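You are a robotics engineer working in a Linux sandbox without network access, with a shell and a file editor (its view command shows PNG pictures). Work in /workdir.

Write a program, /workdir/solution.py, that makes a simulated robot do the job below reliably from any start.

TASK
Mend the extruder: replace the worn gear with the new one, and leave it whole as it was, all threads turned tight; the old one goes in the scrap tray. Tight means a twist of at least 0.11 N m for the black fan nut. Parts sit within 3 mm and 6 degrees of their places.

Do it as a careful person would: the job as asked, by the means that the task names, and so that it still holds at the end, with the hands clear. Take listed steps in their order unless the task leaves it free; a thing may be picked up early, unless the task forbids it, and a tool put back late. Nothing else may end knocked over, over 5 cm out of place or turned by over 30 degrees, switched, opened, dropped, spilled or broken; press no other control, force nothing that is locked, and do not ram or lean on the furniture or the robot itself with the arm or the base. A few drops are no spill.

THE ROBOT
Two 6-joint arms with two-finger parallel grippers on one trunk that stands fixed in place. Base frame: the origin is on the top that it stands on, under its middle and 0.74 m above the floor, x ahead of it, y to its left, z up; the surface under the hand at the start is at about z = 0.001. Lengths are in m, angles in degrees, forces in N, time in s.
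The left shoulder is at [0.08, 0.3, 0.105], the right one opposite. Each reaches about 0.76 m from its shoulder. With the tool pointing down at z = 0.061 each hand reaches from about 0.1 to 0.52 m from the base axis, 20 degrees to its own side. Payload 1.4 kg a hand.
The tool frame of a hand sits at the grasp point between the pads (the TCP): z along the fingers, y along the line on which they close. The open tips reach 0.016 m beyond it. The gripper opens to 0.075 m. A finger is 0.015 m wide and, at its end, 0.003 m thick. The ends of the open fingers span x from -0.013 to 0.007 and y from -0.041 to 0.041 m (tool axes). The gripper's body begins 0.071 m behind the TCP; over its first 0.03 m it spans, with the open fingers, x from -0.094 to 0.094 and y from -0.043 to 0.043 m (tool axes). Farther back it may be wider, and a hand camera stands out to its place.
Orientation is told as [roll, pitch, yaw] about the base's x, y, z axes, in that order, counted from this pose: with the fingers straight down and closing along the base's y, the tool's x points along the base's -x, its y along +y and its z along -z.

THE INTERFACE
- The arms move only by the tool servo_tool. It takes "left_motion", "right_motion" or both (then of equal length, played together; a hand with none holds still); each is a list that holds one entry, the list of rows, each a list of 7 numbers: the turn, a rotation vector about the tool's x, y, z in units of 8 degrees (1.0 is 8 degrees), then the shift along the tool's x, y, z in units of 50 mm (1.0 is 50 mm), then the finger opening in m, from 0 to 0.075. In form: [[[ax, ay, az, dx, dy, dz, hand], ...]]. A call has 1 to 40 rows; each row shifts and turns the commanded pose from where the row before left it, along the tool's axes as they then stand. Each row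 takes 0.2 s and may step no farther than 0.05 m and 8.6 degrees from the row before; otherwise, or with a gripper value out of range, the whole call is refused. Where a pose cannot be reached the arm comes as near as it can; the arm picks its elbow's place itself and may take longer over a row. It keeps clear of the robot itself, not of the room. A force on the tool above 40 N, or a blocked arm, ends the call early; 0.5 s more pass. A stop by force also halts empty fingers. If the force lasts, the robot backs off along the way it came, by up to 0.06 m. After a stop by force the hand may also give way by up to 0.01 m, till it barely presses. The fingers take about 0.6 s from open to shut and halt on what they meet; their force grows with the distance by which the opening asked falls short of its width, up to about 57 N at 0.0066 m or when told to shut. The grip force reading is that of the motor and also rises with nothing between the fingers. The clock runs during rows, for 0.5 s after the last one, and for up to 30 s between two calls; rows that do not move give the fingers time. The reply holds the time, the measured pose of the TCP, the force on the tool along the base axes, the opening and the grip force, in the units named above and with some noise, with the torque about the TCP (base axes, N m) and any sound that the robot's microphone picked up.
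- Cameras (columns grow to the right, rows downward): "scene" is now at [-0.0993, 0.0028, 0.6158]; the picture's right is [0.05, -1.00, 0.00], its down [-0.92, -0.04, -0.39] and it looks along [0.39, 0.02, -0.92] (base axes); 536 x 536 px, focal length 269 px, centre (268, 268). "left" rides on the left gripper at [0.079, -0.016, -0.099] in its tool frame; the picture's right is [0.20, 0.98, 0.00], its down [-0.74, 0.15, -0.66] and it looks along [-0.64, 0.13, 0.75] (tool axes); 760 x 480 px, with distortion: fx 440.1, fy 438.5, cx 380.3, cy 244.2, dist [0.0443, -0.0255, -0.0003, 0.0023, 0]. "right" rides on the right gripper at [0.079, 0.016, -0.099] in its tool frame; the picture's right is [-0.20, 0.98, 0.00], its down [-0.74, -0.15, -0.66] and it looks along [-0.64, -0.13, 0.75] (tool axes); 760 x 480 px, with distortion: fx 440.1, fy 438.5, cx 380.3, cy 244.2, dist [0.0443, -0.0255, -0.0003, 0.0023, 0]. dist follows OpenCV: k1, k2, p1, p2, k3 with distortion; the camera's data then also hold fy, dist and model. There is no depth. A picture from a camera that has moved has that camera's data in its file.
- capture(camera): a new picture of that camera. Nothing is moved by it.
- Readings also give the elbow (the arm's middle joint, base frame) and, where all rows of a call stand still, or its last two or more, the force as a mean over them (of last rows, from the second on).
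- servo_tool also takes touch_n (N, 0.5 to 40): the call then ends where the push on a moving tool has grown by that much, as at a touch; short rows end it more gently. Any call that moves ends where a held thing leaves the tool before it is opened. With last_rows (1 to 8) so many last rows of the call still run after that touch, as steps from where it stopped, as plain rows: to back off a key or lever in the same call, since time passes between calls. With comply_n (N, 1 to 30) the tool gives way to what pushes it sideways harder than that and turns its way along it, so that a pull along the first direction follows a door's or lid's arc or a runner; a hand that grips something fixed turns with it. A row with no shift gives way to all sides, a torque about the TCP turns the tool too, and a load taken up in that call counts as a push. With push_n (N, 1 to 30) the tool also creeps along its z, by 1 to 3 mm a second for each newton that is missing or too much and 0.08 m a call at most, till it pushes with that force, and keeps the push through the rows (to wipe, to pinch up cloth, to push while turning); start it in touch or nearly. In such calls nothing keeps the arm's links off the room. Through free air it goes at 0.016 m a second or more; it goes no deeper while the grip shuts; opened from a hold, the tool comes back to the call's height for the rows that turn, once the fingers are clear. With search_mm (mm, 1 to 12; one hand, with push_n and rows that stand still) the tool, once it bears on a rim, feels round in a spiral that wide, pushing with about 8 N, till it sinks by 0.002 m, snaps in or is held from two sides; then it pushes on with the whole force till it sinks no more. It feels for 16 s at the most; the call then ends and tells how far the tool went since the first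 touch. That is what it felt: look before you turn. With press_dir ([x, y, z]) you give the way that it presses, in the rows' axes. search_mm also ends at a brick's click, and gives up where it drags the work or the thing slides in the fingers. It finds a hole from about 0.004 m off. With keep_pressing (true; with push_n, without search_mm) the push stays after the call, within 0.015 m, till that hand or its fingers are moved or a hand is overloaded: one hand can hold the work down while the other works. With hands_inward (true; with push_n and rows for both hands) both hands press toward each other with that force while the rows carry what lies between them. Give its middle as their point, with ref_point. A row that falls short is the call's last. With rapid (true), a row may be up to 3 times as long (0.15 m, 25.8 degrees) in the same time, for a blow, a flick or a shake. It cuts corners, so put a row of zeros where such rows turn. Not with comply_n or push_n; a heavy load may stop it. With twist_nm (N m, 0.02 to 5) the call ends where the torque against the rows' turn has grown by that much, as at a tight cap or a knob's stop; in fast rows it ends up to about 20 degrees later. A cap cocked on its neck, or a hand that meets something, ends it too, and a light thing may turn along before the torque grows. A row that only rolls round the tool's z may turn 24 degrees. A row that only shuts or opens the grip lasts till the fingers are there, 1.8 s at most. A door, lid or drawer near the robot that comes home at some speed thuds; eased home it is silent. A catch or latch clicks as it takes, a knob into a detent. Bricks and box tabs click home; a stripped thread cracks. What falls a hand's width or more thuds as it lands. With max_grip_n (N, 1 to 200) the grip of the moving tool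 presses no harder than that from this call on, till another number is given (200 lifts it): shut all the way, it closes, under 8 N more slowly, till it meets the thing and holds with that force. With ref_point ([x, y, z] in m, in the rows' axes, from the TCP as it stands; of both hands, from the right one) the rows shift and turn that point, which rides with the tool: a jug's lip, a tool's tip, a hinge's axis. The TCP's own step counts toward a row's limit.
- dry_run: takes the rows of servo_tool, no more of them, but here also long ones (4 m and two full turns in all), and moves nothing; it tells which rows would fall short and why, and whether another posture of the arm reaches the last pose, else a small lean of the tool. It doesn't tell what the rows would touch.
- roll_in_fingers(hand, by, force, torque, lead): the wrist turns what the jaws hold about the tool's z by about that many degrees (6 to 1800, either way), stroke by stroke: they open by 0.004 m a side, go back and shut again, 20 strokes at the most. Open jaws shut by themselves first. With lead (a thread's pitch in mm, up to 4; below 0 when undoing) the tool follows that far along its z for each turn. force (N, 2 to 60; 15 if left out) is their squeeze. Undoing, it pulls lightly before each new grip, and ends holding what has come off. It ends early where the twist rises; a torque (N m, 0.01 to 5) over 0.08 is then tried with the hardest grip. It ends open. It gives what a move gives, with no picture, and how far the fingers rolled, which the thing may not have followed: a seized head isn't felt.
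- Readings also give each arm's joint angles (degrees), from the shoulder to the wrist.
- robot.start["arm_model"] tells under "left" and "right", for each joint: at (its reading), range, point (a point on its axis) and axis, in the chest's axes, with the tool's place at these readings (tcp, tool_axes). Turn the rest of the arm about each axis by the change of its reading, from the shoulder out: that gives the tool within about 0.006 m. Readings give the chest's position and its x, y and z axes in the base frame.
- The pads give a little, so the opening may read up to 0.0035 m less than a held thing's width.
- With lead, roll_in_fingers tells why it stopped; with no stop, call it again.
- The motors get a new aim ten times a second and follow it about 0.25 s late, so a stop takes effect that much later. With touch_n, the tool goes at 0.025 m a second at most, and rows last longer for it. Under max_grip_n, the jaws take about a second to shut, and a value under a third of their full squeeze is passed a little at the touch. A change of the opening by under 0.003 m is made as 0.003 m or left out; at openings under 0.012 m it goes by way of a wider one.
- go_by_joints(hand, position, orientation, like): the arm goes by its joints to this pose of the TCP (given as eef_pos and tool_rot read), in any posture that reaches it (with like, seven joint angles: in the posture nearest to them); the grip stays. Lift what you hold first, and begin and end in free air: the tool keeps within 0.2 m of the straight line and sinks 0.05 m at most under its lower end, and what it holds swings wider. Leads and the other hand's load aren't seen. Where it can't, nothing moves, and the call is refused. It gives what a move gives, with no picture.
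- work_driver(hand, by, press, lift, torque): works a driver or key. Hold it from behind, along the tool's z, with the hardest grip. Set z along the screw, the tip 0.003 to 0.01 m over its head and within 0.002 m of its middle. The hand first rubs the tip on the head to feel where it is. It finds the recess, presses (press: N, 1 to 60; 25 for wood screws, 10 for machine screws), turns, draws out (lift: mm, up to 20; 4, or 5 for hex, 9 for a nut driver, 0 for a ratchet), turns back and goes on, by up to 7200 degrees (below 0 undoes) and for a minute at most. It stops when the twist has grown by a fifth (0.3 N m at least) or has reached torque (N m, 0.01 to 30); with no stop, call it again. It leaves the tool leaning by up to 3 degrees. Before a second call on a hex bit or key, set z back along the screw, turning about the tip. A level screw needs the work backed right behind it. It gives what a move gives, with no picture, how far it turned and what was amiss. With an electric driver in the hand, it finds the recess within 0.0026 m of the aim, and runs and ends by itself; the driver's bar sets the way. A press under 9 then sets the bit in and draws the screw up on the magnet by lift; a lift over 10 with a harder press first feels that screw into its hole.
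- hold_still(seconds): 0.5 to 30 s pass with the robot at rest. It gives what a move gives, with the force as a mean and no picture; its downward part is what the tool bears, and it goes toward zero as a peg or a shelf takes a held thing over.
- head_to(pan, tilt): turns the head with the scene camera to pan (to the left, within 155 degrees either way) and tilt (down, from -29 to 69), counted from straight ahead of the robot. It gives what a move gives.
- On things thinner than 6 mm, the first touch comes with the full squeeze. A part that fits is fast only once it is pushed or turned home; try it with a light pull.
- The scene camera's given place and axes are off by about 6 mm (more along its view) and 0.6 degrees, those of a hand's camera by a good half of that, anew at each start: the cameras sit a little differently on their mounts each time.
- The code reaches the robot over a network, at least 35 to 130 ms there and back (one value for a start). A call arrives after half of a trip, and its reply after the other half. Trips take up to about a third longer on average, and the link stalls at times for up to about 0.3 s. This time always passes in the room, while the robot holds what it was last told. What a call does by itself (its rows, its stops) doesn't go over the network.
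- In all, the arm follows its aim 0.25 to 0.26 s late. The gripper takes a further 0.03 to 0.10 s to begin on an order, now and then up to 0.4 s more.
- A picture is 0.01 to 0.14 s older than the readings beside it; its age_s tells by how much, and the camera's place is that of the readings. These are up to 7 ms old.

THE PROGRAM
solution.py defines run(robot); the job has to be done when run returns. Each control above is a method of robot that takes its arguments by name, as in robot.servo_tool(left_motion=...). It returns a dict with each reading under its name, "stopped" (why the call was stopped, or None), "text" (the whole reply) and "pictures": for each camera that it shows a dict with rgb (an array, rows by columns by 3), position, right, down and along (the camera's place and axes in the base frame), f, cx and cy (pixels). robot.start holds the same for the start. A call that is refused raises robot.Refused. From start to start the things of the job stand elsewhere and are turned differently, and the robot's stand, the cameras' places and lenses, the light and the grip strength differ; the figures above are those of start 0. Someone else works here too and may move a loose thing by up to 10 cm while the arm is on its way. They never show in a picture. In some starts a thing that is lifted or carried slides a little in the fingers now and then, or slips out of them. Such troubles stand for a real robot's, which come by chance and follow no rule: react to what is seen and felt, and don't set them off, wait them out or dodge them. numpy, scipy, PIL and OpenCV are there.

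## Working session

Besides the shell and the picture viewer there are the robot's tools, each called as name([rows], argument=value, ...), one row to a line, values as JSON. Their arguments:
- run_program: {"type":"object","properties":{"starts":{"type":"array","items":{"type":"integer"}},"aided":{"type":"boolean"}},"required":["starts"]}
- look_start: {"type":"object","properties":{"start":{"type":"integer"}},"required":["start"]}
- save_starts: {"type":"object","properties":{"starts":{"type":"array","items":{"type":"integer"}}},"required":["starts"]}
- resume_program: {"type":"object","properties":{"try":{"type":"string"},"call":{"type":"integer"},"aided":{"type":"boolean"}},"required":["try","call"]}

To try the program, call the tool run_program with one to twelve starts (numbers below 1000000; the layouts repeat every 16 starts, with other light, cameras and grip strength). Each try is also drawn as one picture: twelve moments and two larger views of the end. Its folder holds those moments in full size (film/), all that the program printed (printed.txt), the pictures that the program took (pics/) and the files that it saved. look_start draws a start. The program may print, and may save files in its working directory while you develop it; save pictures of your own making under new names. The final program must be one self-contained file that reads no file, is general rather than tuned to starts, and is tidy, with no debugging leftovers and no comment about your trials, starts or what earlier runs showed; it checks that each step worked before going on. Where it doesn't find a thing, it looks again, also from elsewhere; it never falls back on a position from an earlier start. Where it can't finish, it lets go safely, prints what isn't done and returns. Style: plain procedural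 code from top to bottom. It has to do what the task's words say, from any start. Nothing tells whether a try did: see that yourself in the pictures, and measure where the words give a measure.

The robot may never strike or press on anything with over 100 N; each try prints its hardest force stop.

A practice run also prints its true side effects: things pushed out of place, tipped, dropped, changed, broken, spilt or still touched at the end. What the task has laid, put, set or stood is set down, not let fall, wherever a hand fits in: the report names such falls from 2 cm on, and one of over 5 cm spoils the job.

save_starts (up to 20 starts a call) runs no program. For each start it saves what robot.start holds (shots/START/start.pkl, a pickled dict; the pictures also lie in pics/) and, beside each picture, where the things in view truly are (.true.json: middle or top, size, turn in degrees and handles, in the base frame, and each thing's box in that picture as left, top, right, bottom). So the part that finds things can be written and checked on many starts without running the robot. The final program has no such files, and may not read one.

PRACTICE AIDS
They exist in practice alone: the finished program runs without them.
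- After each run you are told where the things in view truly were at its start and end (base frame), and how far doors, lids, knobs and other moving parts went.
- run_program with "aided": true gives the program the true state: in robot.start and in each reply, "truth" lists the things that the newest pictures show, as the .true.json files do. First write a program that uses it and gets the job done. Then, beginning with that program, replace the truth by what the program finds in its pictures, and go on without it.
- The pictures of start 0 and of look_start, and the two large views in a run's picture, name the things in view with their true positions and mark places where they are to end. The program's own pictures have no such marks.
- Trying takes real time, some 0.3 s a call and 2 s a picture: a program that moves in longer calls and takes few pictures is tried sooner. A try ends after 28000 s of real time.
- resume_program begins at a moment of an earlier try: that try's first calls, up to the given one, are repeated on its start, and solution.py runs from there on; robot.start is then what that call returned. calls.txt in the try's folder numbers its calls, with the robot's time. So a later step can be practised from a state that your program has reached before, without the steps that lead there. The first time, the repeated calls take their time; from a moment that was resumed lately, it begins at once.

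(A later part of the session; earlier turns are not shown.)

run_program(starts=[96,97,98,100,103,104,105,106,107,109,110,111], aided=true)

```text
start 96: the program ran to its end; ended at 1590 s after 883 calls; force stops 0; side effects: none; picture: runs/017_start96/film.png
truly, at the start (base frame, m): new gear middle [0.196, -0.163, 0.009], turned 155.0 degrees; extruder cover middle [0.255, 0.017, 0.082], turned -90.0 degrees; heat sink middle [0.255, 0.018, 0.091], turned -90.0 degrees; cooling fan middle [0.255, 0.018, 0.102], turned -90.0 degrees; fan guard middle [0.255, 0.018, 0.11], turned -90.0 degrees; black fan nut middle [0.271, 0.001, 0.119], turned -90.0 degrees; black fan nut middle [0.239, 0.034, 0.119], turned -90.0 degrees; scrap tray top [0.345, 0.084, 0.006], turned -65.0 degrees; stepper driver middle [0.38, -0.287, 0.014], turned -90.0 degrees; stepper driver middle [0.38, -0.342, 0.014], turned -90.0 degrees; stepper driver middle [0.32, -0.287, 0.014], turned -90.0 degrees; stepper driver middle [0.32, -0.342, 0.014], turned -90.0 degrees; plug-in relay middle [0.255, -0.288, 0.017], turned -90.0 degrees; plug-in relay middle [0.255, -0.343, 0.017], turned -90.0 degrees; scrap tray middle [0.345, 0.084, 0.013], turned -65.0 degrees; leaflet middle [0.569, -0.502, 0.133], turned -90.0 degrees
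truly, at the end (base frame, m): extruder cover middle [0.254, 0.018, 0.082], turned -90.0 degrees; heat sink middle [0.256, 0.018, 0.091], turned -90.0 degrees; cooling fan middle [0.255, 0.018, 0.102], turned -90.0 degrees; fan guard middle [0.255, 0.018, 0.11], turned -90.0 degrees; black fan nut middle [0.271, 0.001, 0.119], turned -6.0 degrees; black fan nut middle [0.239, 0.034, 0.119], turned -83.0 degrees; worn gear middle [0.349, 0.083, 0.013], turned -61.0 degrees; scrap tray top [0.345, 0.084, 0.006], turned -65.0 degrees; folded teal t-shirt middle [0.165, 0.559, 0.031], turned -89.0 degrees; terminal block middle [0.285, -0.677, 0.018], turned -90.0 degrees; display module middle [0.17, -0.517, 0.01], turned -90.0 degrees; menu knob middle [0.17, -0.592, 0.01], turned -90.0 degrees; folded teal t-shirt middle [0.168, 0.563, 0.01], turned -91.0 degrees; yellow fuse middle [0.23, -0.678, 0.017], turned -90.0 degrees; terminal block middle [0.337, -0.677, 0.018], turned -90.0 degrees; red fuse middle [0.185, -0.678, 0.017], turned -90.0 degrees
the worn gear clings to the bearing; trying again
the worn gear clings to the bearing; trying again
the worn gear clings to the bearing; trying again
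the worn gear clings to the bearing; trying again
The extruder is mended.

start 97: the program ran to its end; ended at 1587 s after 899 calls; force stops 0; side effects: none; picture: runs/017_start97/film.png
truly, at the start (base frame, m): new gear middle [0.177, 0.092, 0.008], turned 1.0 degrees; extruder cover middle [0.305, 0.067, 0.082], turned -90.0 degrees; heat sink middle [0.305, 0.068, 0.091], turned -90.0 degrees; cooling fan middle [0.305, 0.068, 0.102], turned -90.0 degrees; fan guard middle [0.305, 0.068, 0.11], turned -90.0 degrees; black fan nut middle [0.321, 0.051, 0.119], turned -90.0 degrees; black fan nut middle [0.289, 0.084, 0.119], turned -90.0 degrees; scrap tray top [0.206, -0.101, 0.006], turned -64.0 degrees; stepper driver middle [0.37, -0.292, 0.014], turned -90.0 degrees; stepper driver middle [0.43, -0.292, 0.014], turned -90.0 degrees; stepper driver middle [0.37, -0.237, 0.014], turned -90.0 degrees; stepper driver middle [0.43, -0.237, 0.014], turned -90.0 degrees; plug-in relay middle [0.305, -0.293, 0.017], turned -90.0 degrees; plug-in relay middle [0.305, -0.238, 0.017], turned -90.0 degrees; processor module middle [0.22, -0.377, 0.009], turned -90.0 degrees; leaflet middle [0.619, -0.452, 0.133], turned -90.0 degrees
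truly, at the end (base frame, m): extruder cover middle [0.305, 0.068, 0.082], turned -90.0 degrees; heat sink middle [0.305, 0.068, 0.091], turned -90.0 degrees; cooling fan middle [0.305, 0.068, 0.102], turned -90.0 degrees; fan guard middle [0.305, 0.067, 0.11], turned -90.0 degrees; black fan nut middle [0.321, 0.051, 0.119], turned -30.0 degrees; black fan nut middle [0.289, 0.084, 0.119], turned -40.0 degrees; worn gear middle [0.209, -0.106, 0.013], turned -105.0 degrees; scrap tray top [0.206, -0.101, 0.006], turned -64.0 degrees; folded teal t-shirt middle [0.215, 0.609, 0.031], turned -89.0 degrees; folded teal t-shirt middle [0.218, 0.613, 0.01], turned -91.0 degrees; yellow fuse middle [0.28, -0.628, 0.017], turned -90.0 degrees; red fuse middle [0.235, -0.628, 0.017], turned -90.0 degrees; menu knob middle [0.22, -0.542, 0.01], turned -90.0 degrees; terminal block middle [0.335, -0.627, 0.018], turned -90.0 degrees; display module middle [0.22, -0.467, 0.01], turned -90.0 degrees; terminal block middle [0.387, -0.627, 0.018], turned -90.0 degrees
the worn gear clings to the bearing; trying again
the worn gear clings to the bearing; trying again
the worn gear clings to the bearing; trying again
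the worn gear clings to the bearing; trying again
the bearing slipped out of the fingers; trying again
the heat sink is not where it was; trying again
The extruder is mended.

start 98: the program ran to its end; ended at 1637 s after 920 calls; force stops 0; side effects: none; picture: runs/017_start98/film.png
truly, at the start (base frame, m): cooling fan middle [0.305, 0.068, 0.102], turned -90.0 degrees; fan guard middle [0.305, 0.068, 0.11], turned -90.0 degrees; black fan nut middle [0.289, 0.084, 0.119], turned -90.0 degrees; scrap tray top [0.27, -0.112, 0.006], turned 112.0 degrees; stepper driver middle [0.37, -0.292, 0.014], turned -90.0 degrees; stepper driver middle [0.43, -0.292, 0.014], turned -90.0 degrees; stepper driver middle [0.43, -0.237, 0.014], turned -90.0 degrees; plug-in relay middle [0.305, -0.293, 0.017], turned -90.0 degrees; plug-in relay middle [0.305, -0.238, 0.017], turned -90.0 degrees; processor module middle [0.22, -0.377, 0.009], turned -90.0 degrees; scrap tray middle [0.27, -0.112, 0.013], turned 112.0 degrees; leaflet middle [0.619, -0.452, 0.133], turned -90.0 degrees; menu knob middle [0.22, -0.542, 0.01], turned -90.0 degrees; leaflet middle [0.616, 0.004, 0.133], turned -91.0 degrees; folded teal t-shirt middle [0.215, 0.609, 0.031], turned -89.0 degrees; folded teal t-shirt middle [0.218, 0.613, 0.01], turned -91.0 degrees
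truly, at the end (base frame, m): extruder cover middle [0.305, 0.068, 0.082], turned -90.0 degrees; heat sink middle [0.305, 0.068, 0.091], turned -90.0 degrees; cooling fan middle [0.305, 0.068, 0.102], turned -90.0 degrees; fan guard middle [0.306, 0.068, 0.11], turned -90.0 degrees; black fan nut middle [0.321, 0.051, 0.119], turned -34.0 degrees; black fan nut middle [0.289, 0.084, 0.119], turned -39.0 degrees; worn gear middle [0.276, -0.114, 0.013], turned 16.0 degrees; scrap tray top [0.27, -0.112, 0.006], turned 112.0 degrees; folded teal t-shirt middle [0.215, 0.609, 0.031], turned -89.0 degrees; yellow fuse middle [0.28, -0.628, 0.017], turned -90.0 degrees; red fuse middle [0.235, -0.628, 0.017], turned -90.0 degrees; terminal block middle [0.335, -0.627, 0.018], turned -90.0 degrees; folded teal t-shirt middle [0.218, 0.613, 0.01], turned -91.0 degrees; display module middle [0.22, -0.467, 0.01], turned -90.0 degrees; terminal block middle [0.387, -0.627, 0.018], turned -90.0 degrees; terminal block middle [0.439, -0.627, 0.018], turned -90.0 degrees
the worn gear clings to the bearing; trying again
the worn gear clings to the bearing; trying again
the worn gear clings to the bearing; trying again
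the worn gear clings to the bearing; trying again
the bearing is not where it was; trying again
The extruder is mended.

start 100: the program ran to its end; ended at 2416 s after 1174 calls; force stops 0; side effects: none; picture: runs/017_start100/film.png
truly, at the start (base frame, m): new gear middle [0.239, -0.055, 0.009], turned -92.0 degrees; extruder cover middle [0.305, -0.033, 0.082], turned -90.0 degrees; heat sink middle [0.305, -0.032, 0.091], turned -90.0 degrees; cooling fan middle [0.305, -0.032, 0.102], turned -90.0 degrees; fan guard middle [0.305, -0.032, 0.11], turned -90.0 degrees; black fan nut middle [0.321, -0.049, 0.119], turned -90.0 degrees; black fan nut middle [0.289, -0.016, 0.119], turned -90.0 degrees; scrap tray top [0.349, -0.234, 0.006], turned 90.0 degrees; stepper driver middle [0.37, -0.337, 0.014], turned -90.0 degrees; stepper driver middle [0.43, -0.337, 0.014], turned -90.0 degrees; scrap tray middle [0.349, -0.234, 0.013], turned 90.0 degrees; plug-in relay middle [0.305, -0.338, 0.017], turned -90.0 degrees; stepper driver middle [0.37, -0.392, 0.014], turned -90.0 degrees; stepper driver middle [0.43, -0.392, 0.014], turned -90.0 degrees; plug-in relay middle [0.305, -0.393, 0.017], turned -90.0 degrees; folded teal t-shirt middle [0.215, 0.509, 0.031], turned -89.0 degrees
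truly, at the end (base frame, m): new gear middle [0.305, -0.033, 0.062], turned -148.0 degrees; shaft bearing middle [0.314, -0.101, 0.009], turned 141.0 degrees; extruder cover middle [0.146, -0.057, 0.004], turned -20.0 degrees; heat sink middle [0.237, 0.065, 0.008], turned -26.0 degrees; cooling fan middle [0.385, -0.124, 0.007], turned -62.0 degrees; fan guard middle [0.235, -0.145, 0.005], turned -49.0 degrees; black fan nut middle [0.286, -0.163, 0.008], turned 53.0 degrees; black fan nut middle [0.314, -0.146, 0.008], turned -52.0 degrees; worn gear middle [0.35, -0.236, 0.013], turned -10.0 degrees; scrap tray top [0.349, -0.234, 0.006], turned 90.0 degrees; folded teal t-shirt middle [0.215, 0.509, 0.031], turned -89.0 degrees; folded teal t-shirt middle [0.218, 0.513, 0.01], turned -91.0 degrees; display module middle [0.22, -0.567, 0.01], turned -90.0 degrees; processor module middle [0.22, -0.477, 0.009], turned -90.0 degrees; menu knob middle [0.22, -0.642, 0.01], turned -90.0 degrees; plug-in relay middle [0.305, -0.392, 0.017], turned -90.0 degrees
the worn gear clings to the bearing; trying again
the worn gear clings to the bearing; trying again
the worn gear clings to the bearing; trying again
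the bearing is not on the extruder; trying again
the bearing is not where it was; trying again
the fingers did not get round the bearing; trying again
the bearing lies otherwise than it seemed; trying again
the fingers missed the bearing; trying again
the bearing is not where it was; trying again
the fingers cannot get at the bearing; trying again
the bearing is not where it was; trying again
the fingers did not get round the bearing; trying again
the fingers did not get round the bearing; trying again
the bearing is not where it was; trying again
the fingers cannot get at the bearing; trying again
the fingers did not get round the bearing; trying again
the fingers did not get round the bearing; trying again
the bearing is not where it was; trying again
the bearing is not where it was; trying again
the bearing is not where it was; trying again
the fingers missed the bearing; trying again
the fingers missed the bearing; trying again
the fingers cannot get at the bearing; trying again
the fingers cannot get at the bearing; trying again
the bearing is not where it was; trying again
the bearing is not where it was; trying again
the fingers cannot get at the bearing; trying again
the bearing is not where it was; trying again
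Stopped: the bearing could not be brought to the seat. Not done: bearing to seat, cover to seat, heat sink to seat, fan to seat, fan guard to seat, far nut to seat, near nut to seat

start 103: the program ran to its end; ended at 3218 s after 1438 calls; force stops 0; side effects: none; picture: runs/017_start103/film.png
truly, at the start (base frame, m): new gear middle [0.142, 0.067, 0.007], turned -25.0 degrees; extruder cover middle [0.305, 0.167, 0.082], turned -90.0 degrees; heat sink middle [0.305, 0.168, 0.091], turned -90.0 degrees; cooling fan middle [0.305, 0.168, 0.102], turned -90.0 degrees; fan guard middle [0.305, 0.168, 0.11], turned -90.0 degrees; black fan nut middle [0.321, 0.151, 0.119], turned -90.0 degrees; black fan nut middle [0.289, 0.184, 0.119], turned -90.0 degrees; scrap tray top [0.211, -0.078, 0.006], turned 84.0 degrees; stepper driver middle [0.37, -0.192, 0.014], turned -90.0 degrees; stepper driver middle [0.43, -0.192, 0.014], turned -90.0 degrees; plug-in relay middle [0.305, -0.193, 0.017], turned -90.0 degrees; stepper driver middle [0.37, -0.137, 0.014], turned -90.0 degrees; stepper driver middle [0.43, -0.137, 0.014], turned -90.0 degrees; plug-in relay middle [0.305, -0.138, 0.017], turned -90.0 degrees; processor module middle [0.22, -0.277, 0.009], turned -90.0 degrees; leaflet middle [0.619, -0.352, 0.133], turned -90.0 degrees
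truly, at the end (base frame, m): new gear middle [0.305, 0.168, 0.062], turned -10.0 degrees; extruder cover middle [0.414, 0.277, 0.006], turned -93.0 degrees; heat sink middle [0.354, 0.342, 0.008], turned -79.0 degrees; cooling fan middle [0.295, 0.297, 0.007], turned -89.0 degrees; fan guard middle [0.297, 0.04, 0.005], turned -112.0 degrees; black fan nut middle [0.238, 0.058, 0.008], turned -61.0 degrees; worn gear middle [0.214, -0.085, 0.013], turned -97.0 degrees; scrap tray top [0.211, -0.078, 0.006], turned 84.0 degrees; terminal block middle [0.335, -0.527, 0.018], turned -90.0 degrees; terminal block middle [0.387, -0.527, 0.018], turned -90.0 degrees; menu knob middle [0.22, -0.442, 0.01], turned -90.0 degrees; folded teal t-shirt middle [0.215, 0.709, 0.031], turned -89.0 degrees; terminal block middle [0.439, -0.527, 0.018], turned -90.0 degrees; folded teal t-shirt middle [0.218, 0.713, 0.01], turned -91.0 degrees; display module middle [0.22, -0.367, 0.01], turned -90.0 degrees; processor module middle [0.22, -0.277, 0.009], turned -90.0 degrees
the worn gear clings to the bearing; trying again
the worn gear clings to the bearing; trying again
the worn gear clings to the bearing; trying again
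the worn gear clings to the bearing; trying again
the bearing is not on the extruder; trying again
the fingers cannot get at the bearing; trying again
the bearing is not where it was; trying again
the fingers cannot get at the bearing; trying again
the fingers cannot get at the bearing; trying again
the bearing is not where it was; trying again
the bearing is not where it was; trying again
the bearing is not where it was; trying again
the fingers did not get round the bearing; trying again
the bearing is not where it was; trying again
the fingers cannot get at the bearing; trying again
the fingers missed the bearing; trying again
the fingers cannot get at the bearing; trying again
the bearing is not where it was; trying again
the fingers cannot get at the bearing; trying again
the fingers cannot get at the bearing; trying again
the bearing is not where it was; trying again
the fingers cannot get at the bearing; trying again
the bearing is not where it was; trying again
the bearing looks different each time; trying again
the bearing is not where it was; trying again
the fingers cannot get at the bearing; trying again
the bearing is not where it was; trying again
the fingers cannot get at the bearing; trying again
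the fingers cannot get at the bearing; trying again
Stopped: the bearing could not be brought to the seat. Not done: bearing to seat, cover to seat, heat sink to seat, fan to seat, fan guard to seat, far nut to seat, near nut to seat

start 104: the program ran to its end; ended at 1555 s after 900 calls; force stops 0; side effects: none; picture: runs/017_start104/film.png
truly, at the start (base frame, m): new gear middle [0.17, 0.049, 0.009], turned -6.0 degrees; extruder cover middle [0.255, 0.067, 0.082], turned -90.0 degrees; heat sink middle [0.255, 0.068, 0.091], turned -90.0 degrees; cooling fan middle [0.255, 0.068, 0.102], turned -90.0 degrees; fan guard middle [0.255, 0.068, 0.11], turned -90.0 degrees; black fan nut middle [0.271, 0.051, 0.119], turned -90.0 degrees; black fan nut middle [0.239, 0.084, 0.119], turned -90.0 degrees; scrap tray top [0.236, -0.111, 0.006], turned 172.0 degrees; stepper driver middle [0.38, -0.292, 0.014], turned -90.0 degrees; stepper driver middle [0.38, -0.237, 0.014], turned -90.0 degrees; stepper driver middle [0.32, -0.292, 0.014], turned -90.0 degrees; stepper driver middle [0.32, -0.237, 0.014], turned -90.0 degrees; plug-in relay middle [0.255, -0.293, 0.017], turned -90.0 degrees; plug-in relay middle [0.255, -0.238, 0.017], turned -90.0 degrees; leaflet middle [0.569, -0.452, 0.133], turned -90.0 degrees; leaflet middle [0.551, 0.07, 0.133], turned -93.0 degrees
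truly, at the end (base frame, m): extruder cover middle [0.255, 0.068, 0.082], turned -90.0 degrees; heat sink middle [0.255, 0.068, 0.091], turned -90.0 degrees; cooling fan middle [0.254, 0.068, 0.102], turned -90.0 degrees; fan guard middle [0.255, 0.068, 0.11], turned -90.0 degrees; black fan nut middle [0.271, 0.051, 0.119], turned 97.0 degrees; black fan nut middle [0.239, 0.084, 0.119], turned -31.0 degrees; worn gear middle [0.242, -0.116, 0.013], turned -24.0 degrees; scrap tray top [0.236, -0.111, 0.006], turned 172.0 degrees; terminal block middle [0.285, -0.627, 0.018], turned -90.0 degrees; yellow fuse middle [0.23, -0.628, 0.017], turned -90.0 degrees; terminal block middle [0.337, -0.627, 0.018], turned -90.0 degrees; red fuse middle [0.185, -0.628, 0.017], turned -90.0 degrees; folded teal t-shirt middle [0.165, 0.609, 0.031], turned -89.0 degrees; terminal block middle [0.389, -0.627, 0.018], turned -90.0 degrees; folded teal t-shirt middle [0.168, 0.613, 0.01], turned -91.0 degrees; processor module middle [0.17, -0.377, 0.009], turned -90.0 degrees
the worn gear clings to the bearing; trying again
the worn gear clings to the bearing; trying again
the worn gear clings to the bearing; trying again
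the worn gear clings to the bearing; trying again
The extruder is mended.

start 105: the program ran to its end; ended at 1632 s after 898 calls; force stops 0; side effects: none; picture: runs/017_start105/film.png
truly, at the start (base frame, m): new gear middle [0.192, -0.142, 0.009], turned 132.0 degrees; extruder cover middle [0.305, -0.033, 0.082], turned -90.0 degrees; heat sink middle [0.305, -0.032, 0.091], turned -90.0 degrees; cooling fan middle [0.305, -0.032, 0.102], turned -90.0 degrees; fan guard middle [0.305, -0.032, 0.11], turned -90.0 degrees; black fan nut middle [0.321, -0.049, 0.119], turned -90.0 degrees; black fan nut middle [0.289, -0.016, 0.119], turned -90.0 degrees; scrap tray top [0.293, -0.233, 0.006], turned 121.0 degrees; stepper driver middle [0.37, -0.337, 0.014], turned -90.0 degrees; stepper driver middle [0.43, -0.337, 0.014], turned -90.0 degrees; plug-in relay middle [0.305, -0.338, 0.017], turned -90.0 degrees; stepper driver middle [0.37, -0.392, 0.014], turned -90.0 degrees; stepper driver middle [0.43, -0.392, 0.014], turned -90.0 degrees; plug-in relay middle [0.305, -0.393, 0.017], turned -90.0 degrees; scrap tray middle [0.293, -0.233, 0.013], turned 121.0 degrees; processor module middle [0.22, -0.477, 0.009], turned -90.0 degrees
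truly, at the end (base frame, m): extruder cover middle [0.305, -0.033, 0.082], turned -90.0 degrees; heat sink middle [0.305, -0.033, 0.091], turned -90.0 degrees; cooling fan middle [0.305, -0.033, 0.102], turned -90.0 degrees; fan guard middle [0.305, -0.032, 0.11], turned -90.0 degrees; black fan nut middle [0.321, -0.049, 0.119], turned -41.0 degrees; black fan nut middle [0.289, -0.017, 0.119], turned -23.0 degrees; worn gear middle [0.29, -0.232, 0.013], turned -18.0 degrees; scrap tray top [0.293, -0.233, 0.006], turned 122.0 degrees; folded teal t-shirt middle [0.215, 0.509, 0.031], turned -89.0 degrees; folded teal t-shirt middle [0.218, 0.513, 0.01], turned -91.0 degrees; processor module middle [0.22, -0.477, 0.009], turned -90.0 degrees; menu knob middle [0.22, -0.642, 0.01], turned -90.0 degrees; yellow fuse middle [0.28, -0.728, 0.017], turned -90.0 degrees; red fuse middle [0.235, -0.728, 0.017], turned -90.0 degrees; plug-in relay middle [0.305, -0.393, 0.017], turned -90.0 degrees; terminal block middle [0.335, -0.727, 0.018], turned -90.0 degrees
the worn gear clings to the bearing; trying again
the worn gear clings to the bearing; trying again
the worn gear clings to the bearing; trying again
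the worn gear clings to the bearing; trying again
the new gear is not where it was; trying again
The extruder is mended.

start 106: the program ran to its end; ended at 1581 s after 911 calls; force stops 0; side effects: none; picture: runs/017_start106/film.png
truly, at the start (base frame, m): new gear middle [0.155, 0.067, 0.007], turned 49.0 degrees; extruder cover middle [0.305, 0.067, 0.082], turned -90.0 degrees; heat sink middle [0.305, 0.068, 0.091], turned -90.0 degrees; cooling fan middle [0.305, 0.068, 0.102], turned -90.0 degrees; fan guard middle [0.305, 0.068, 0.11], turned -90.0 degrees; black fan nut middle [0.321, 0.051, 0.119], turned -90.0 degrees; black fan nut middle [0.289, 0.084, 0.119], turned -90.0 degrees; scrap tray top [0.259, -0.09, 0.006], turned -98.0 degrees; stepper driver middle [0.37, -0.292, 0.014], turned -90.0 degrees; stepper driver middle [0.43, -0.292, 0.014], turned -90.0 degrees; stepper driver middle [0.37, -0.237, 0.014], turned -90.0 degrees; stepper driver middle [0.43, -0.237, 0.014], turned -90.0 degrees; plug-in relay middle [0.305, -0.293, 0.017], turned -90.0 degrees; plug-in relay middle [0.305, -0.238, 0.017], turned -90.0 degrees; processor module middle [0.22, -0.377, 0.009], turned -90.0 degrees; leaflet middle [0.619, -0.452, 0.133], turned -90.0 degrees
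truly, at the end (base frame, m): extruder cover middle [0.304, 0.068, 0.082], turned -90.0 degrees; heat sink middle [0.306, 0.068, 0.091], turned -90.0 degrees; cooling fan middle [0.305, 0.067, 0.102], turned -90.0 degrees; fan guard middle [0.305, 0.067, 0.11], turned -90.0 degrees; black fan nut middle [0.321, 0.051, 0.119], turned -33.0 degrees; black fan nut middle [0.289, 0.084, 0.119], turned -36.0 degrees; worn gear middle [0.264, -0.095, 0.013], turned -108.0 degrees; scrap tray top [0.259, -0.09, 0.006], turned -98.0 degrees; folded teal t-shirt middle [0.215, 0.609, 0.031], turned -89.0 degrees; folded teal t-shirt middle [0.218, 0.613, 0.01], turned -91.0 degrees; yellow fuse middle [0.28, -0.628, 0.017], turned -90.0 degrees; red fuse middle [0.235, -0.628, 0.017], turned -90.0 degrees; terminal block middle [0.335, -0.627, 0.018], turned -90.0 degrees; display module middle [0.22, -0.467, 0.01], turned -90.0 degrees; terminal block middle [0.387, -0.627, 0.018], turned -90.0 degrees; terminal block middle [0.439, -0.627, 0.018], turned -90.0 degrees
the worn gear clings to the bearing; trying again
the worn gear clings to the bearing; trying again
the worn gear clings to the bearing; trying again
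the worn gear clings to the bearing; trying again
The extruder is mended.

start 107: the program ran to its end; ended at 1686 s after 952 calls; force stops 0; side effects: none; picture: runs/017_start107/film.png
truly, at the start (base frame, m): new gear middle [0.105, -0.027, 0.007], turned 4.0 degrees; extruder cover middle [0.305, 0.067, 0.082], turned -90.0 degrees; heat sink middle [0.305, 0.068, 0.091], turned -90.0 degrees; cooling fan middle [0.305, 0.068, 0.102], turned -90.0 degrees; fan guard middle [0.305, 0.068, 0.11], turned -90.0 degrees; black fan nut middle [0.321, 0.051, 0.119], turned -90.0 degrees; black fan nut middle [0.289, 0.084, 0.119], turned -90.0 degrees; scrap tray top [0.355, -0.123, 0.006], turned 14.0 degrees; stepper driver middle [0.37, -0.292, 0.014], turned -90.0 degrees; stepper driver middle [0.43, -0.292, 0.014], turned -90.0 degrees; stepper driver middle [0.37, -0.237, 0.014], turned -90.0 degrees; stepper driver middle [0.43, -0.237, 0.014], turned -90.0 degrees; plug-in relay middle [0.305, -0.293, 0.017], turned -90.0 degrees; plug-in relay middle [0.305, -0.238, 0.017], turned -90.0 degrees; scrap tray middle [0.355, -0.123, 0.013], turned 14.0 degrees; processor module middle [0.22, -0.377, 0.009], turned -90.0 degrees
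truly, at the end (base frame, m): extruder cover middle [0.305, 0.068, 0.082], turned -90.0 degrees; heat sink middle [0.305, 0.068, 0.091], turned -90.0 degrees; cooling fan middle [0.305, 0.068, 0.102], turned -90.0 degrees; fan guard middle [0.304, 0.068, 0.11], turned -90.0 degrees; black fan nut middle [0.321, 0.051, 0.119], turned 86.0 degrees; black fan nut middle [0.289, 0.083, 0.119], turned -49.0 degrees; worn gear middle [0.361, -0.126, 0.013], turned -60.0 degrees; scrap tray top [0.355, -0.124, 0.006], turned 14.0 degrees; yellow fuse middle [0.28, -0.628, 0.017], turned -90.0 degrees; red fuse middle [0.235, -0.628, 0.017], turned -90.0 degrees; menu knob middle [0.22, -0.542, 0.01], turned -90.0 degrees; folded teal t-shirt middle [0.215, 0.609, 0.031], turned -89.0 degrees; terminal block middle [0.335, -0.627, 0.018], turned -90.0 degrees; display module middle [0.22, -0.467, 0.01], turned -90.0 degrees; folded teal t-shirt middle [0.218, 0.613, 0.01], turned -91.0 degrees; terminal block middle [0.387, -0.627, 0.018], turned -90.0 degrees
the worn gear clings to the bearing; trying again
the bearing is not on the extruder; trying again
the worn gear slipped out of the fingers; trying again
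something is in the way of the worn gear; trying again
The extruder is mended.

start 109: the program ran to its end; ended at 1980 s after 967 calls; force stops 0; side effects: none; picture: runs/017_start109/film.png
truly, at the start (base frame, m): new gear middle [0.261, -0.084, 0.009], turned 114.0 degrees; extruder cover middle [0.305, 0.067, 0.082], turned -90.0 degrees; heat sink middle [0.305, 0.068, 0.091], turned -90.0 degrees; cooling fan middle [0.305, 0.068, 0.102], turned -90.0 degrees; fan guard middle [0.305, 0.068, 0.11], turned -90.0 degrees; black fan nut middle [0.321, 0.051, 0.119], turned -90.0 degrees; black fan nut middle [0.289, 0.084, 0.119], turned -90.0 degrees; scrap tray top [0.396, 0.02, 0.006], turned 81.0 degrees; stepper driver middle [0.37, -0.292, 0.014], turned -90.0 degrees; stepper driver middle [0.43, -0.292, 0.014], turned -90.0 degrees; stepper driver middle [0.37, -0.237, 0.014], turned -90.0 degrees; stepper driver middle [0.43, -0.237, 0.014], turned -90.0 degrees; plug-in relay middle [0.305, -0.293, 0.017], turned -90.0 degrees; plug-in relay middle [0.305, -0.238, 0.017], turned -90.0 degrees; processor module middle [0.22, -0.377, 0.009], turned -90.0 degrees; leaflet middle [0.619, -0.452, 0.133], turned -90.0 degrees
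truly, at the end (base frame, m): new gear middle [0.305, 0.068, 0.062], turned 57.0 degrees; extruder cover middle [0.414, 0.205, 0.006], turned -105.0 degrees; heat sink middle [0.356, 0.256, 0.008], turned -99.0 degrees; cooling fan middle [0.235, -0.03, 0.007], turned -152.0 degrees; fan guard middle [0.275, 0.187, 0.005], turned -92.0 degrees; black fan nut middle [0.366, 0.178, 0.008], turned -15.0 degrees; black fan nut middle [0.335, 0.199, 0.008], turned -13.0 degrees; worn gear middle [0.405, 0.028, 0.013], turned -148.0 degrees; scrap tray top [0.396, 0.02, 0.006], turned 81.0 degrees; folded teal t-shirt middle [0.215, 0.609, 0.031], turned -89.0 degrees; yellow fuse middle [0.28, -0.628, 0.017], turned -90.0 degrees; red fuse middle [0.235, -0.628, 0.017], turned -90.0 degrees; terminal block middle [0.335, -0.627, 0.018], turned -90.0 degrees; folded teal t-shirt middle [0.218, 0.613, 0.01], turned -91.0 degrees; terminal block middle [0.387, -0.627, 0.018], turned -90.0 degrees; display module middle [0.22, -0.467, 0.01], turned -90.0 degrees
the worn gear clings to the bearing; trying again
the worn gear clings to the bearing; trying again
the worn gear clings to the bearing; trying again
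the bearing is not on the extruder; trying again
the fingers missed the bearing; trying again
the fingers missed the bearing; trying again
the bearing is not where it was; trying again
the fingers did not get round the bearing; trying again
the bearing is not where it was; trying again
the fingers did not get round the bearing; trying again
the bearing looks different each time; trying again
the bearing looks different each time; trying again
the fingers missed the bearing; trying again
the fingers did not get round the bearing; trying again
the bearing is not where it was; trying again
the bearing looks different each time; trying again
the bearing is not where it was; trying again
the bearing is not where it was; trying again
the fingers missed the bearing; trying again
the bearing is not where it was; trying again
the bearing is not where it was; trying again
the bearing is not where it was; trying again
the bearing is not where it was; trying again
the fingers cannot get at the bearing; trying again
the fingers did not get round the bearing; trying again
the bearing is not where it was; trying again
the fingers did not get round the bearing; trying again
the fingers did not get round the bearing; trying again
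Stopped: the bearing could not be brought to the seat. Not done: bearing to seat, cover to seat, heat sink to seat, fan to seat, fan guard to seat, far nut to seat, near nut to seat

start 110: the program ran to its end; ended at 1665 s after 908 calls; force stops 0; side effects: cb relay0 tipped; cb relay0 was pushed out of place; picture: runs/017_start110/film.png
truly, at the start (base frame, m): new gear middle [0.451, 0.111, 0.009], turned 78.0 degrees; extruder cover middle [0.305, 0.067, 0.082], turned -90.0 degrees; heat sink middle [0.305, 0.068, 0.091], turned -90.0 degrees; cooling fan middle [0.305, 0.068, 0.102], turned -90.0 degrees; fan guard middle [0.305, 0.068, 0.11], turned -90.0 degrees; black fan nut middle [0.321, 0.051, 0.119], turned -90.0 degrees; black fan nut middle [0.289, 0.084, 0.119], turned -90.0 degrees; scrap tray top [0.291, -0.081, 0.006], turned 135.0 degrees; stepper driver middle [0.37, -0.292, 0.014], turned -90.0 degrees; stepper driver middle [0.43, -0.292, 0.014], turned -90.0 degrees; stepper driver middle [0.37, -0.237, 0.014], turned -90.0 degrees; stepper driver middle [0.43, -0.237, 0.014], turned -90.0 degrees; plug-in relay middle [0.305, -0.293, 0.017], turned -90.0 degrees; plug-in relay middle [0.305, -0.238, 0.017], turned -90.0 degrees; processor module middle [0.22, -0.377, 0.009], turned -90.0 degrees; leaflet middle [0.619, -0.452, 0.133], turned -90.0 degrees
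truly, at the end (base frame, m): new gear middle [0.305, 0.068, 0.062], turned 123.0 degrees; shaft bearing middle [0.254, 0.102, 0.006], turned -93.0 degrees; extruder cover middle [0.297, 0.255, 0.006], turned -99.0 degrees; heat sink middle [0.256, 0.186, 0.008], turned -94.0 degrees; cooling fan middle [0.367, 0.245, 0.007], turned -99.0 degrees; fan guard middle [0.405, 0.157, 0.005], turned -112.0 degrees; black fan nut middle [0.317, 0.198, 0.008], turned -31.0 degrees; black fan nut middle [0.358, 0.187, 0.008], turned -26.0 degrees; worn gear middle [0.297, -0.085, 0.013], turned -33.0 degrees; scrap tray top [0.291, -0.081, 0.006], turned 135.0 degrees; folded teal t-shirt middle [0.215, 0.609, 0.031], turned -89.0 degrees; yellow fuse middle [0.28, -0.628, 0.017], turned -90.0 degrees; red fuse middle [0.235, -0.628, 0.017], turned -90.0 degrees; terminal block middle [0.335, -0.627, 0.018], turned -90.0 degrees; menu knob middle [0.22, -0.542, 0.01], turned -90.0 degrees; folded teal t-shirt middle [0.218, 0.613, 0.01], turned -91.0 degrees
the worn gear clings to the bearing; trying again
the worn gear clings to the bearing; trying again
the worn gear clings to the bearing; trying again
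the worn gear clings to the bearing; trying again
the bearing is not where it was; trying again
the fingers missed the bearing; trying again
the fingers missed the bearing; trying again
the fingers did not get round the bearing; trying again
the bearing is not where it was; trying again
the bearing lies otherwise than it seemed; trying again
the fingers did not get round the bearing; trying again
the bearing lies otherwise than it seemed; trying again
the fingers did not get round the bearing; trying again
the bearing is not where it was; trying again
the bearing is not where it was; trying again
the fingers did not get round the bearing; trying again
the bearing is not where it was; trying again
the fingers did not get round the bearing; trying again
the bearing is not where it was; trying again
the fingers did not get round the bearing; trying again
the fingers did not get round the bearing; trying again
the bearing is not where it was; trying again
the fingers did not get round the bearing; trying again
the fingers did not get round the bearing; trying again
the bearing is not where it was; trying again
the bearing is not where it was; trying again
the bearing is not where it was; trying again
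the bearing is not where it was; trying again
Stopped: the bearing could not be brought to the seat. Not done: bearing to seat, cover to seat, heat sink to seat, fan to seat, fan guard to seat, far nut to seat, near nut to seat

start 111: the program ran to its end; ended at 1545 s after 895 calls; force stops 0; side effects: none; picture: runs/017_start111/film.png
truly, at the start (base frame, m): new gear middle [0.119, -0.039, 0.007], turned 115.0 degrees; extruder cover middle [0.305, 0.117, 0.082], turned -90.0 degrees; heat sink middle [0.305, 0.118, 0.091], turned -90.0 degrees; cooling fan middle [0.305, 0.118, 0.102], turned -90.0 degrees; fan guard middle [0.305, 0.118, 0.11], turned -90.0 degrees; black fan nut middle [0.321, 0.101, 0.119], turned -90.0 degrees; black fan nut middle [0.289, 0.134, 0.119], turned -90.0 degrees; scrap tray top [0.31, -0.048, 0.006], turned 70.0 degrees; stepper driver middle [0.37, -0.242, 0.014], turned -90.0 degrees; stepper driver middle [0.43, -0.242, 0.014], turned -90.0 degrees; plug-in relay middle [0.305, -0.243, 0.017], turned -90.0 degrees; stepper driver middle [0.37, -0.187, 0.014], turned -90.0 degrees; stepper driver middle [0.43, -0.187, 0.014], turned -90.0 degrees; plug-in relay middle [0.305, -0.188, 0.017], turned -90.0 degrees; processor module middle [0.22, -0.327, 0.009], turned -90.0 degrees; leaflet middle [0.619, -0.402, 0.133], turned -90.0 degrees
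truly, at the end (base frame, m): extruder cover middle [0.305, 0.118, 0.082], turned -90.0 degrees; heat sink middle [0.305, 0.118, 0.091], turned -90.0 degrees; cooling fan middle [0.305, 0.118, 0.102], turned -90.0 degrees; fan guard middle [0.305, 0.118, 0.11], turned -90.0 degrees; black fan nut middle [0.321, 0.101, 0.119], turned -47.0 degrees; black fan nut middle [0.289, 0.133, 0.119], turned -30.0 degrees; worn gear middle [0.314, -0.053, 0.013], turned -86.0 degrees; scrap tray top [0.31, -0.048, 0.006], turned 70.0 degrees; yellow fuse middle [0.28, -0.578, 0.017], turned -90.0 degrees; red fuse middle [0.235, -0.578, 0.017], turned -90.0 degrees; terminal block middle [0.335, -0.577, 0.018], turned -90.0 degrees; folded teal t-shirt middle [0.215, 0.659, 0.031], turned -89.0 degrees; terminal block middle [0.387, -0.577, 0.018], turned -90.0 degrees; folded teal t-shirt middle [0.218, 0.663, 0.01], turned -91.0 degrees; display module middle [0.22, -0.417, 0.01], turned -90.0 degrees; terminal block middle [0.439, -0.577, 0.018], turned -90.0 degrees
the worn gear clings to the bearing; trying again
the worn gear clings to the bearing; trying again
the worn gear clings to the bearing; trying again
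the worn gear clings to the bearing; trying again
The extruder is mended.
```

```bash
cd /workdir; for s in 96 97 98 100 103 104 105 106 107 109 110 111; do echo -n "$s: "; grep -A1 "CLING?" runs/017_start$s/log.txt | grep -v "^--" | awk '/CLING/{match($0,/\[[0-9. ]*\] (True|False)/); s=substr($0,RSTART,RLENGTH); if ($0 ~ /worn/ || s ~ /True/) printf "%s ", s} /truth worn/{match($0,/gear \[.*\]/); n=split(substr($0,RSTART+6,RLENGTH-7),a," "); printf "z%s | ", a[n]}'; echo; done; grep -h "CLING?" runs/017_start*/log.txt | grep -v worn | cut -d' ' -f4- | sort | tr '\n' ';'
```

```text
96: [0.74 0.47] False z55. | [0.76 0.33] False z55. | [0.22 0.83] True z74. | [0.17 0.88] True z74. | [0.79 0.17] False z55. | 
97: [0.7  0.37] False z55. | [0.72 0.33] False z55. | [0.77 0.32] False z55. | [0.78 0.53] False z55. | [0.85 0.35] False z55. | 
98: [0.3  0.78] True z74. | [0.71 0.33] False z55. | [0.86 0.42] False z55. | [0.84 0.26] False z55. | [0.86 0.33] False z55. | 
100: [0.41 0.86] True z73. | [0.78 0.46] False z55. | [0.75 0.43] False z55. | 
103: [0.84 0.56] False z55. | [0.68 0.44] False z55. | [0.82 0.5 ] False z55. | [0.82 0.61] False z55. | 
104: [0.71 0.32] False z55. | [0.76 0.35] False z55. | [0.69 0.4 ] False z55. | [0.71 0.37] False z55. | [0.62 0.25] False z55. | 
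105: [0.74 0.69] False z55. | [0.72 0.62] False z55. | [0.73 0.55] False z55. | [0.74 0.4 ] False z55. | [0.71 0.52] False z55. | 
106: [0.82 0.33] False z55. | [0.83 0.32] False z55. | [0.84 0.25] False z55. | [0.88 0.33] False z55. | [0.9  0.22] False z55. | 
107: [0.76 0.47] False z55. | 
109: [0.23 0.89] True z73. | [0.88 0.32] False z55. | [0.92 0.32] False z55. | 
110: [0.25 0.79] True z74. | [0.29 0.78] True z72. | [0.83 0.3 ] False z55. | [0.24 0.93] True z74. | [0.83 0.25] False z55. | 
111: [0.81 0.6 ] False z55. | [0.78 0.5 ] False z55. | [0.86 0.35] False z55. | [0.82 0.33] False z55. | [0.83 0.25] False z55. | 
cover [0.89 0.2 ] False;cover [0.89 0.4 ] False;cover [0.9  0.27] False;cover [0.9  0.33] False;cover [0.9 0.2] False;cover [0.91 0.13] False;cover [0.91 0.2 ] False;cover [0.91 0.2 ] False;cover [0.91 0.47] False;cover [0.92 0.2 ] False;cover [0.92 0.21] False;cover [0.92 0.33] False;fan [0.64 0.33] False;fan [0.68 0.2 ] False;fan [0.68 0.4 ] False;fan [0.69 0.4 ] False;fan [0.72 0.27] False;fan [0.73 0.47] False;fan [0.74 0.21] False;fan [0.79 0.33] False;fan [0.79 0.36] False;fan [0.79 0.47] False;fan [0.8  0.27] False;fan [0.8  0.47] False;heat sink [0.69 0.37] False;heat sink [0.82 0.28] False;heat sink [0.82 0.32] False;heat sink [0.83 0.53] False;heat sink [0.84 0.37] False;heat sink [0.88 0.37] False;heat sink [0.89 0.26] False;heat sink [0.89 0.39] False;heat sink [0.91 0.42] False;heat sink [0.92 0.3 ] False;heat sink [0.92 0.35] False;heat sink [0.94 0.35] False;
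```

```bash
cd /workdir; cat > dev/lg.sh <<'E'
#!/bin/bash
# lg.sh RUN FROM TO : condensed log between calls
awk -v a=$2 -v b=$3 '{c=substr($1,2)+0} c>=a && c<=b' /workdir/runs/$1/log.txt | grep -vE "    spot |shares|checkpoint|swing|by size" | awk '/truth/{k=$0; sub(/^\[[0-9 ]*\] */,"",k); if (k==last) next; last=k} {print}' | sed 's/stopped in row . (.* hand): //; s/  */ /g' | cut -c1-${4:-150}
E
chmod +x dev/lg.sh; grep -n "DONE new gear seat" runs/017_start110/log.txt; dev/lg.sh 017_start110 500 700 | head -150
```

```text
462:[504 838] DONE new gear seat
[500 833] lower 3.3 tip [-0.44 0.81 62.64] yaw -54.6 F [-1.9 -0.3 0. ] Mz -0.01 g 0.016 25.4 touch
[500 833] let go at 55.353
[504 838] sight 0.798 [ 0.39 -0.28 0.36] [ 0.14 0.22 -0.05]
[504 838] threaded new gear [ 0.15 0. 54.97] 0.893 0.931
[504 838] truth new gear [-0. 0.5 55. ] 123.0 0
[504 838] DONE new gear seat
[505 839] PICK left bearing table tilt 0.0 hand 0.0 -0.0
[507 842] truth shaft bearing [-62. 36.5 2. ] -97.0 0
[507 842] MISHAP the bearing is not where it was
[513 850] SPOT bearing [-61.27 35.13 1.12] tilt 0.0 0.951
[514 852] PICK left bearing table tilt 0.0 hand 51.636 -40.0
[516 856] SPOT bearing [-59.7 33.87 1.55] tilt 0.0 0.894
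[520 862] lower 10.6 tip [-56.52 34.44 6.78] yaw 2.7 F [-1.4 0.2 -1.3] Mz -0.01 g 0.026 0.1 touch
[521 863] lower 10.6 tip [-56.72 34.54 6.78] yaw 2.7 F [-0.1 1.5 1.2] Mz 0.04 g 0.026 0.0 touch
[521 863] level 3.24 believed 1.55
[522 863] SPOT bearing [-64.85 33.13 3.21] tilt 0.0 0.973
[525 867] round bearing tip [-63.47 33.82 10.17] yaw 2.9 F [-0.2 0.2 0.7] Mz -0.01 g 0.026 0.0 
[527 870] MISHAP the fingers missed the bearing
[530 874] PICK left bearing table tilt 0.0 hand 77.041 -40.0
[532 876] SPOT bearing [-55.98 32.79 3.19] tilt 0.0 0.779
[532 876] truth shaft bearing [-56. 36.5 2. ] -96.0 0
[533 877] PICK left bearing table tilt 0.0 hand 25.893 -40.0
[535 880] SPOT bearing [-57.71 35.56 3.16] tilt 0.0 0.991
[537 884] lower 8.4 tip [-56.36 33.72 6.05] yaw -22.1 F [-0.7 0.9 1. ] Mz -0.07 g 0.025 0.1 touch
[538 885] lower 8.3 tip [-56.05 34.07 5.98] yaw -22.1 F [-2.4 1.3 2.9] Mz 0.02 g 0.025 0.1 touch
[538 885] level 2.458 believed 3.163
[539 885] SPOT bearing [-58.78 35.93 2.44] tilt 0.0 0.995
[540 886] round bearing tip [-56.84 35.11 10.14] yaw -21.5 F [-0.6 1.6 0.3] Mz -0.03 g 0.025 0.0 
[542 888] MISHAP the fingers missed the bearing
[544 891] SWITCH right
[551 913] mount 0.956 [-3.45 1.83 5.59] [ 0.09 -0.24 -0.11]
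[553 915] sight 0.66 [-7.96 0.37 -4.98] [-3.71 -0.62 2.69]
[555 918] sight 0.636 [1.9 0.09 0.58] [-0.46 -0.15 -0.52]
[557 924] sight 0.78 [-0.13 -0.78 0.53] [0.42 0.83 0.81]
[559 928] sight 0.726 [ 1.78 -0.1 -1.09] [-0.2 -0.27 -0.61]
[561 930] sight 0.741 [ 0.33 -0.49 0.38] [-0.72 -0.11 -0.3 ]
[561 930] errors [ 1.32 1.08 -0.69 2.35 1.9 -1.82 0.58 -0.01 0.72] [-0.35 7.29 2.13 1.11 -0.39 -0.88] -0.018
[562 931] PICK right bearing table tilt 0.0 hand -76.155 -40.0
[564 936] SPOT bearing [-50.76 34.55 2.45] tilt 0.0 0.791
[564 936] truth shaft bearing [-51. 34.5 2. ] -93.0 0
[565 941] PICK right bearing table tilt 0.0 hand -50.92 -40.0
[567 943] SPOT bearing [-47.83 35.53 2.46] tilt 0.0 0.921
[571 948] lower 26.9 tip [-39.66 33.59 24.47] yaw 14.7 F [-3.6 -1. 2. ] Mz -0.06 g 0.026 0.1 touch
[572 949] lower 27.0 tip [-38.95 32.95 24.62] yaw 14.4 F [-1.2 -1. 0.3] Mz -0.02 g 0.026 0.1 touch
[572 949] level 20.794 believed 2.463
[572 949] MISHAP the fingers did not get round the bearing
[575 956] PICK right bearing table tilt 0.0 hand -76.145 -40.0
[577 958] SPOT bearing [-52.59 35.56 2.48] tilt 0.0 1.014
[581 964] lower 13.0 tip [-49.66 35.34 10.15] yaw -9.6 F [-1.1 -2.4 0.3] Mz 0.02 g 0.026 0.0 touch
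[582 965] lower 14.3 tip [-49.53 35.34 11.39] yaw -9.6 F [-0.5 -2.3 -0.2] Mz 0.0 g 0.026 0.0 touch
[582 965] level 7.823 believed 2.481
[583 965] MISHAP the bearing is not where it was
[589 979] SPOT bearing [-50.86 37.37 1.16] tilt 0.0 0.917
[589 979] SWITCH left
[592 995] PICK left bearing table tilt 0.0 hand 0.0 -40.0
[594 1003] SPOT bearing [-51.99 33.41 1.21] tilt 0.0 0.894
[598 1009] lower 14.9 tip [-51.37 33.08 10.61] yaw -45.2 F [ 0. -0.8 1.3] Mz 0.02 g 0.026 0.1 touch
[599 1010] lower 14.9 tip [-51.66 32.77 10.61] yaw -45.3 F [-0.6 -0.5 0.3] Mz -0.01 g 0.026 0.1 touch
[599 1010] level 7.089 believed 1.205
[600 1010] SPOT bearing [-65.67 42.62 7. ] tilt 0.0 0.651
[600 1010] MISHAP the bearing lies otherwise than it seemed
[602 1013] SWITCH right
[606 1025] PICK right bearing table tilt 0.0 hand -75.724 -24.0
[609 1038] SPOT bearing [-57.39 36.29 6.98] tilt 0.0 0.821
[610 1039] PICK right bearing table tilt 0.0 hand -100.738 -24.0
[612 1041] SPOT bearing [-57.24 37.63 6.95] tilt 0.0 0.998
[616 1046] lower 20.4 tip [-54.34 36.54 20.63] yaw -33.3 F [-0.7 -1.1 -0.3] Mz 0.03 g 0.026 0.0 touch
[617 1047] lower 18.5 tip [-54.52 36.71 18.75] yaw -33.3 F [-0.4 -1.8 -0.6] Mz -0.01 g 0.026 0.1 touch
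[618 1048] lower 19.0 tip [-54.51 37.76 19.18] yaw -33.3 F [-0.6 -0.7 0.2] Mz -0.01 g 0.026 0.1 touch
[618 1048] level 16.993 believed 6.946
[618 1048] MISHAP the fingers did not get round the bearing
[620 1051] SWITCH left
[625 1066] PICK left bearing table tilt 0.0 hand 25.568 -24.0
[627 1075] SPOT bearing [-56.67 34.84 6.92] tilt 0.0 1.033
[631 1081] lower 16.0 tip [-54.75 34.61 16.2 ] yaw -20.9 F [-0.6 1. 0.3] Mz 0.04 g 0.026 0.1 touch
[632 1082] lower 15.6 tip [-54.81 34.78 15.74] yaw -20.9 F [ 0. -0.2 0.3] Mz -0.01 g 0.026 0.0 touch
[632 1082] level 13.509 believed 6.917
[633 1082] SPOT bearing [-68.82 36.45 13.44] tilt 0.0 0.698
[633 1082] MISHAP the bearing lies otherwise than it seemed
[636 1086] PICK left bearing table tilt 0.0 hand -0.0 -24.0
[638 1088] SPOT bearing [-62.01 40.32 13.41] tilt 0.0 0.867
[642 1093] lower 22.2 tip [-63.6 43.57 28.7 ] yaw -48.0 F [-1.3 0.6 -0.1] Mz 0.01 g 0.026 0.1 touch
[643 1094] lower 22.1 tip [-63.41 42.62 28.57] yaw -48.0 F [ 0.1 -0.1 1.4] Mz 0.01 g 0.026 0.0 touch
[643 1094] level 26.475 believed 13.406
[643 1094] MISHAP the fingers did not get round the bearing
[645 1097] SWITCH right
[649 1107] PICK right bearing table tilt 0.0 hand -75.725 -24.0
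[652 1120] SPOT bearing [-63.25 38.27 13.36] tilt 0.0 0.998
[656 1126] lower 10.8 tip [-61.15 37.59 17.44] yaw -7.4 F [-0.4 0.4 -0.7] Mz 0.01 g 0.026 0.0 touch
[657 1127] lower 10.9 tip [-60.99 37.55 17.6 ] yaw -7.4 F [-0.9 -0.4 0.6] Mz -0.01 g 0.026 0.1 touch
[657 1127] level 15.328 believed 13.359
[658 1127] MISHAP the bearing is not where it was
[664 1140] SPOT bearing [-49.96 38.05 1.18] tilt 0.0 0.869
[665 1146] PICK right bearing table tilt 0.0 hand 98.919 40.0
[667 1153] MISHAP the bearing is not where it was
[673 1166] SPOT bearing [ 66.16 110.63 1.73] tilt 90.0 0.735
[685 1187] SPOT bearing [-52.57 115.44 0.64] tilt 39.765 0.674
```

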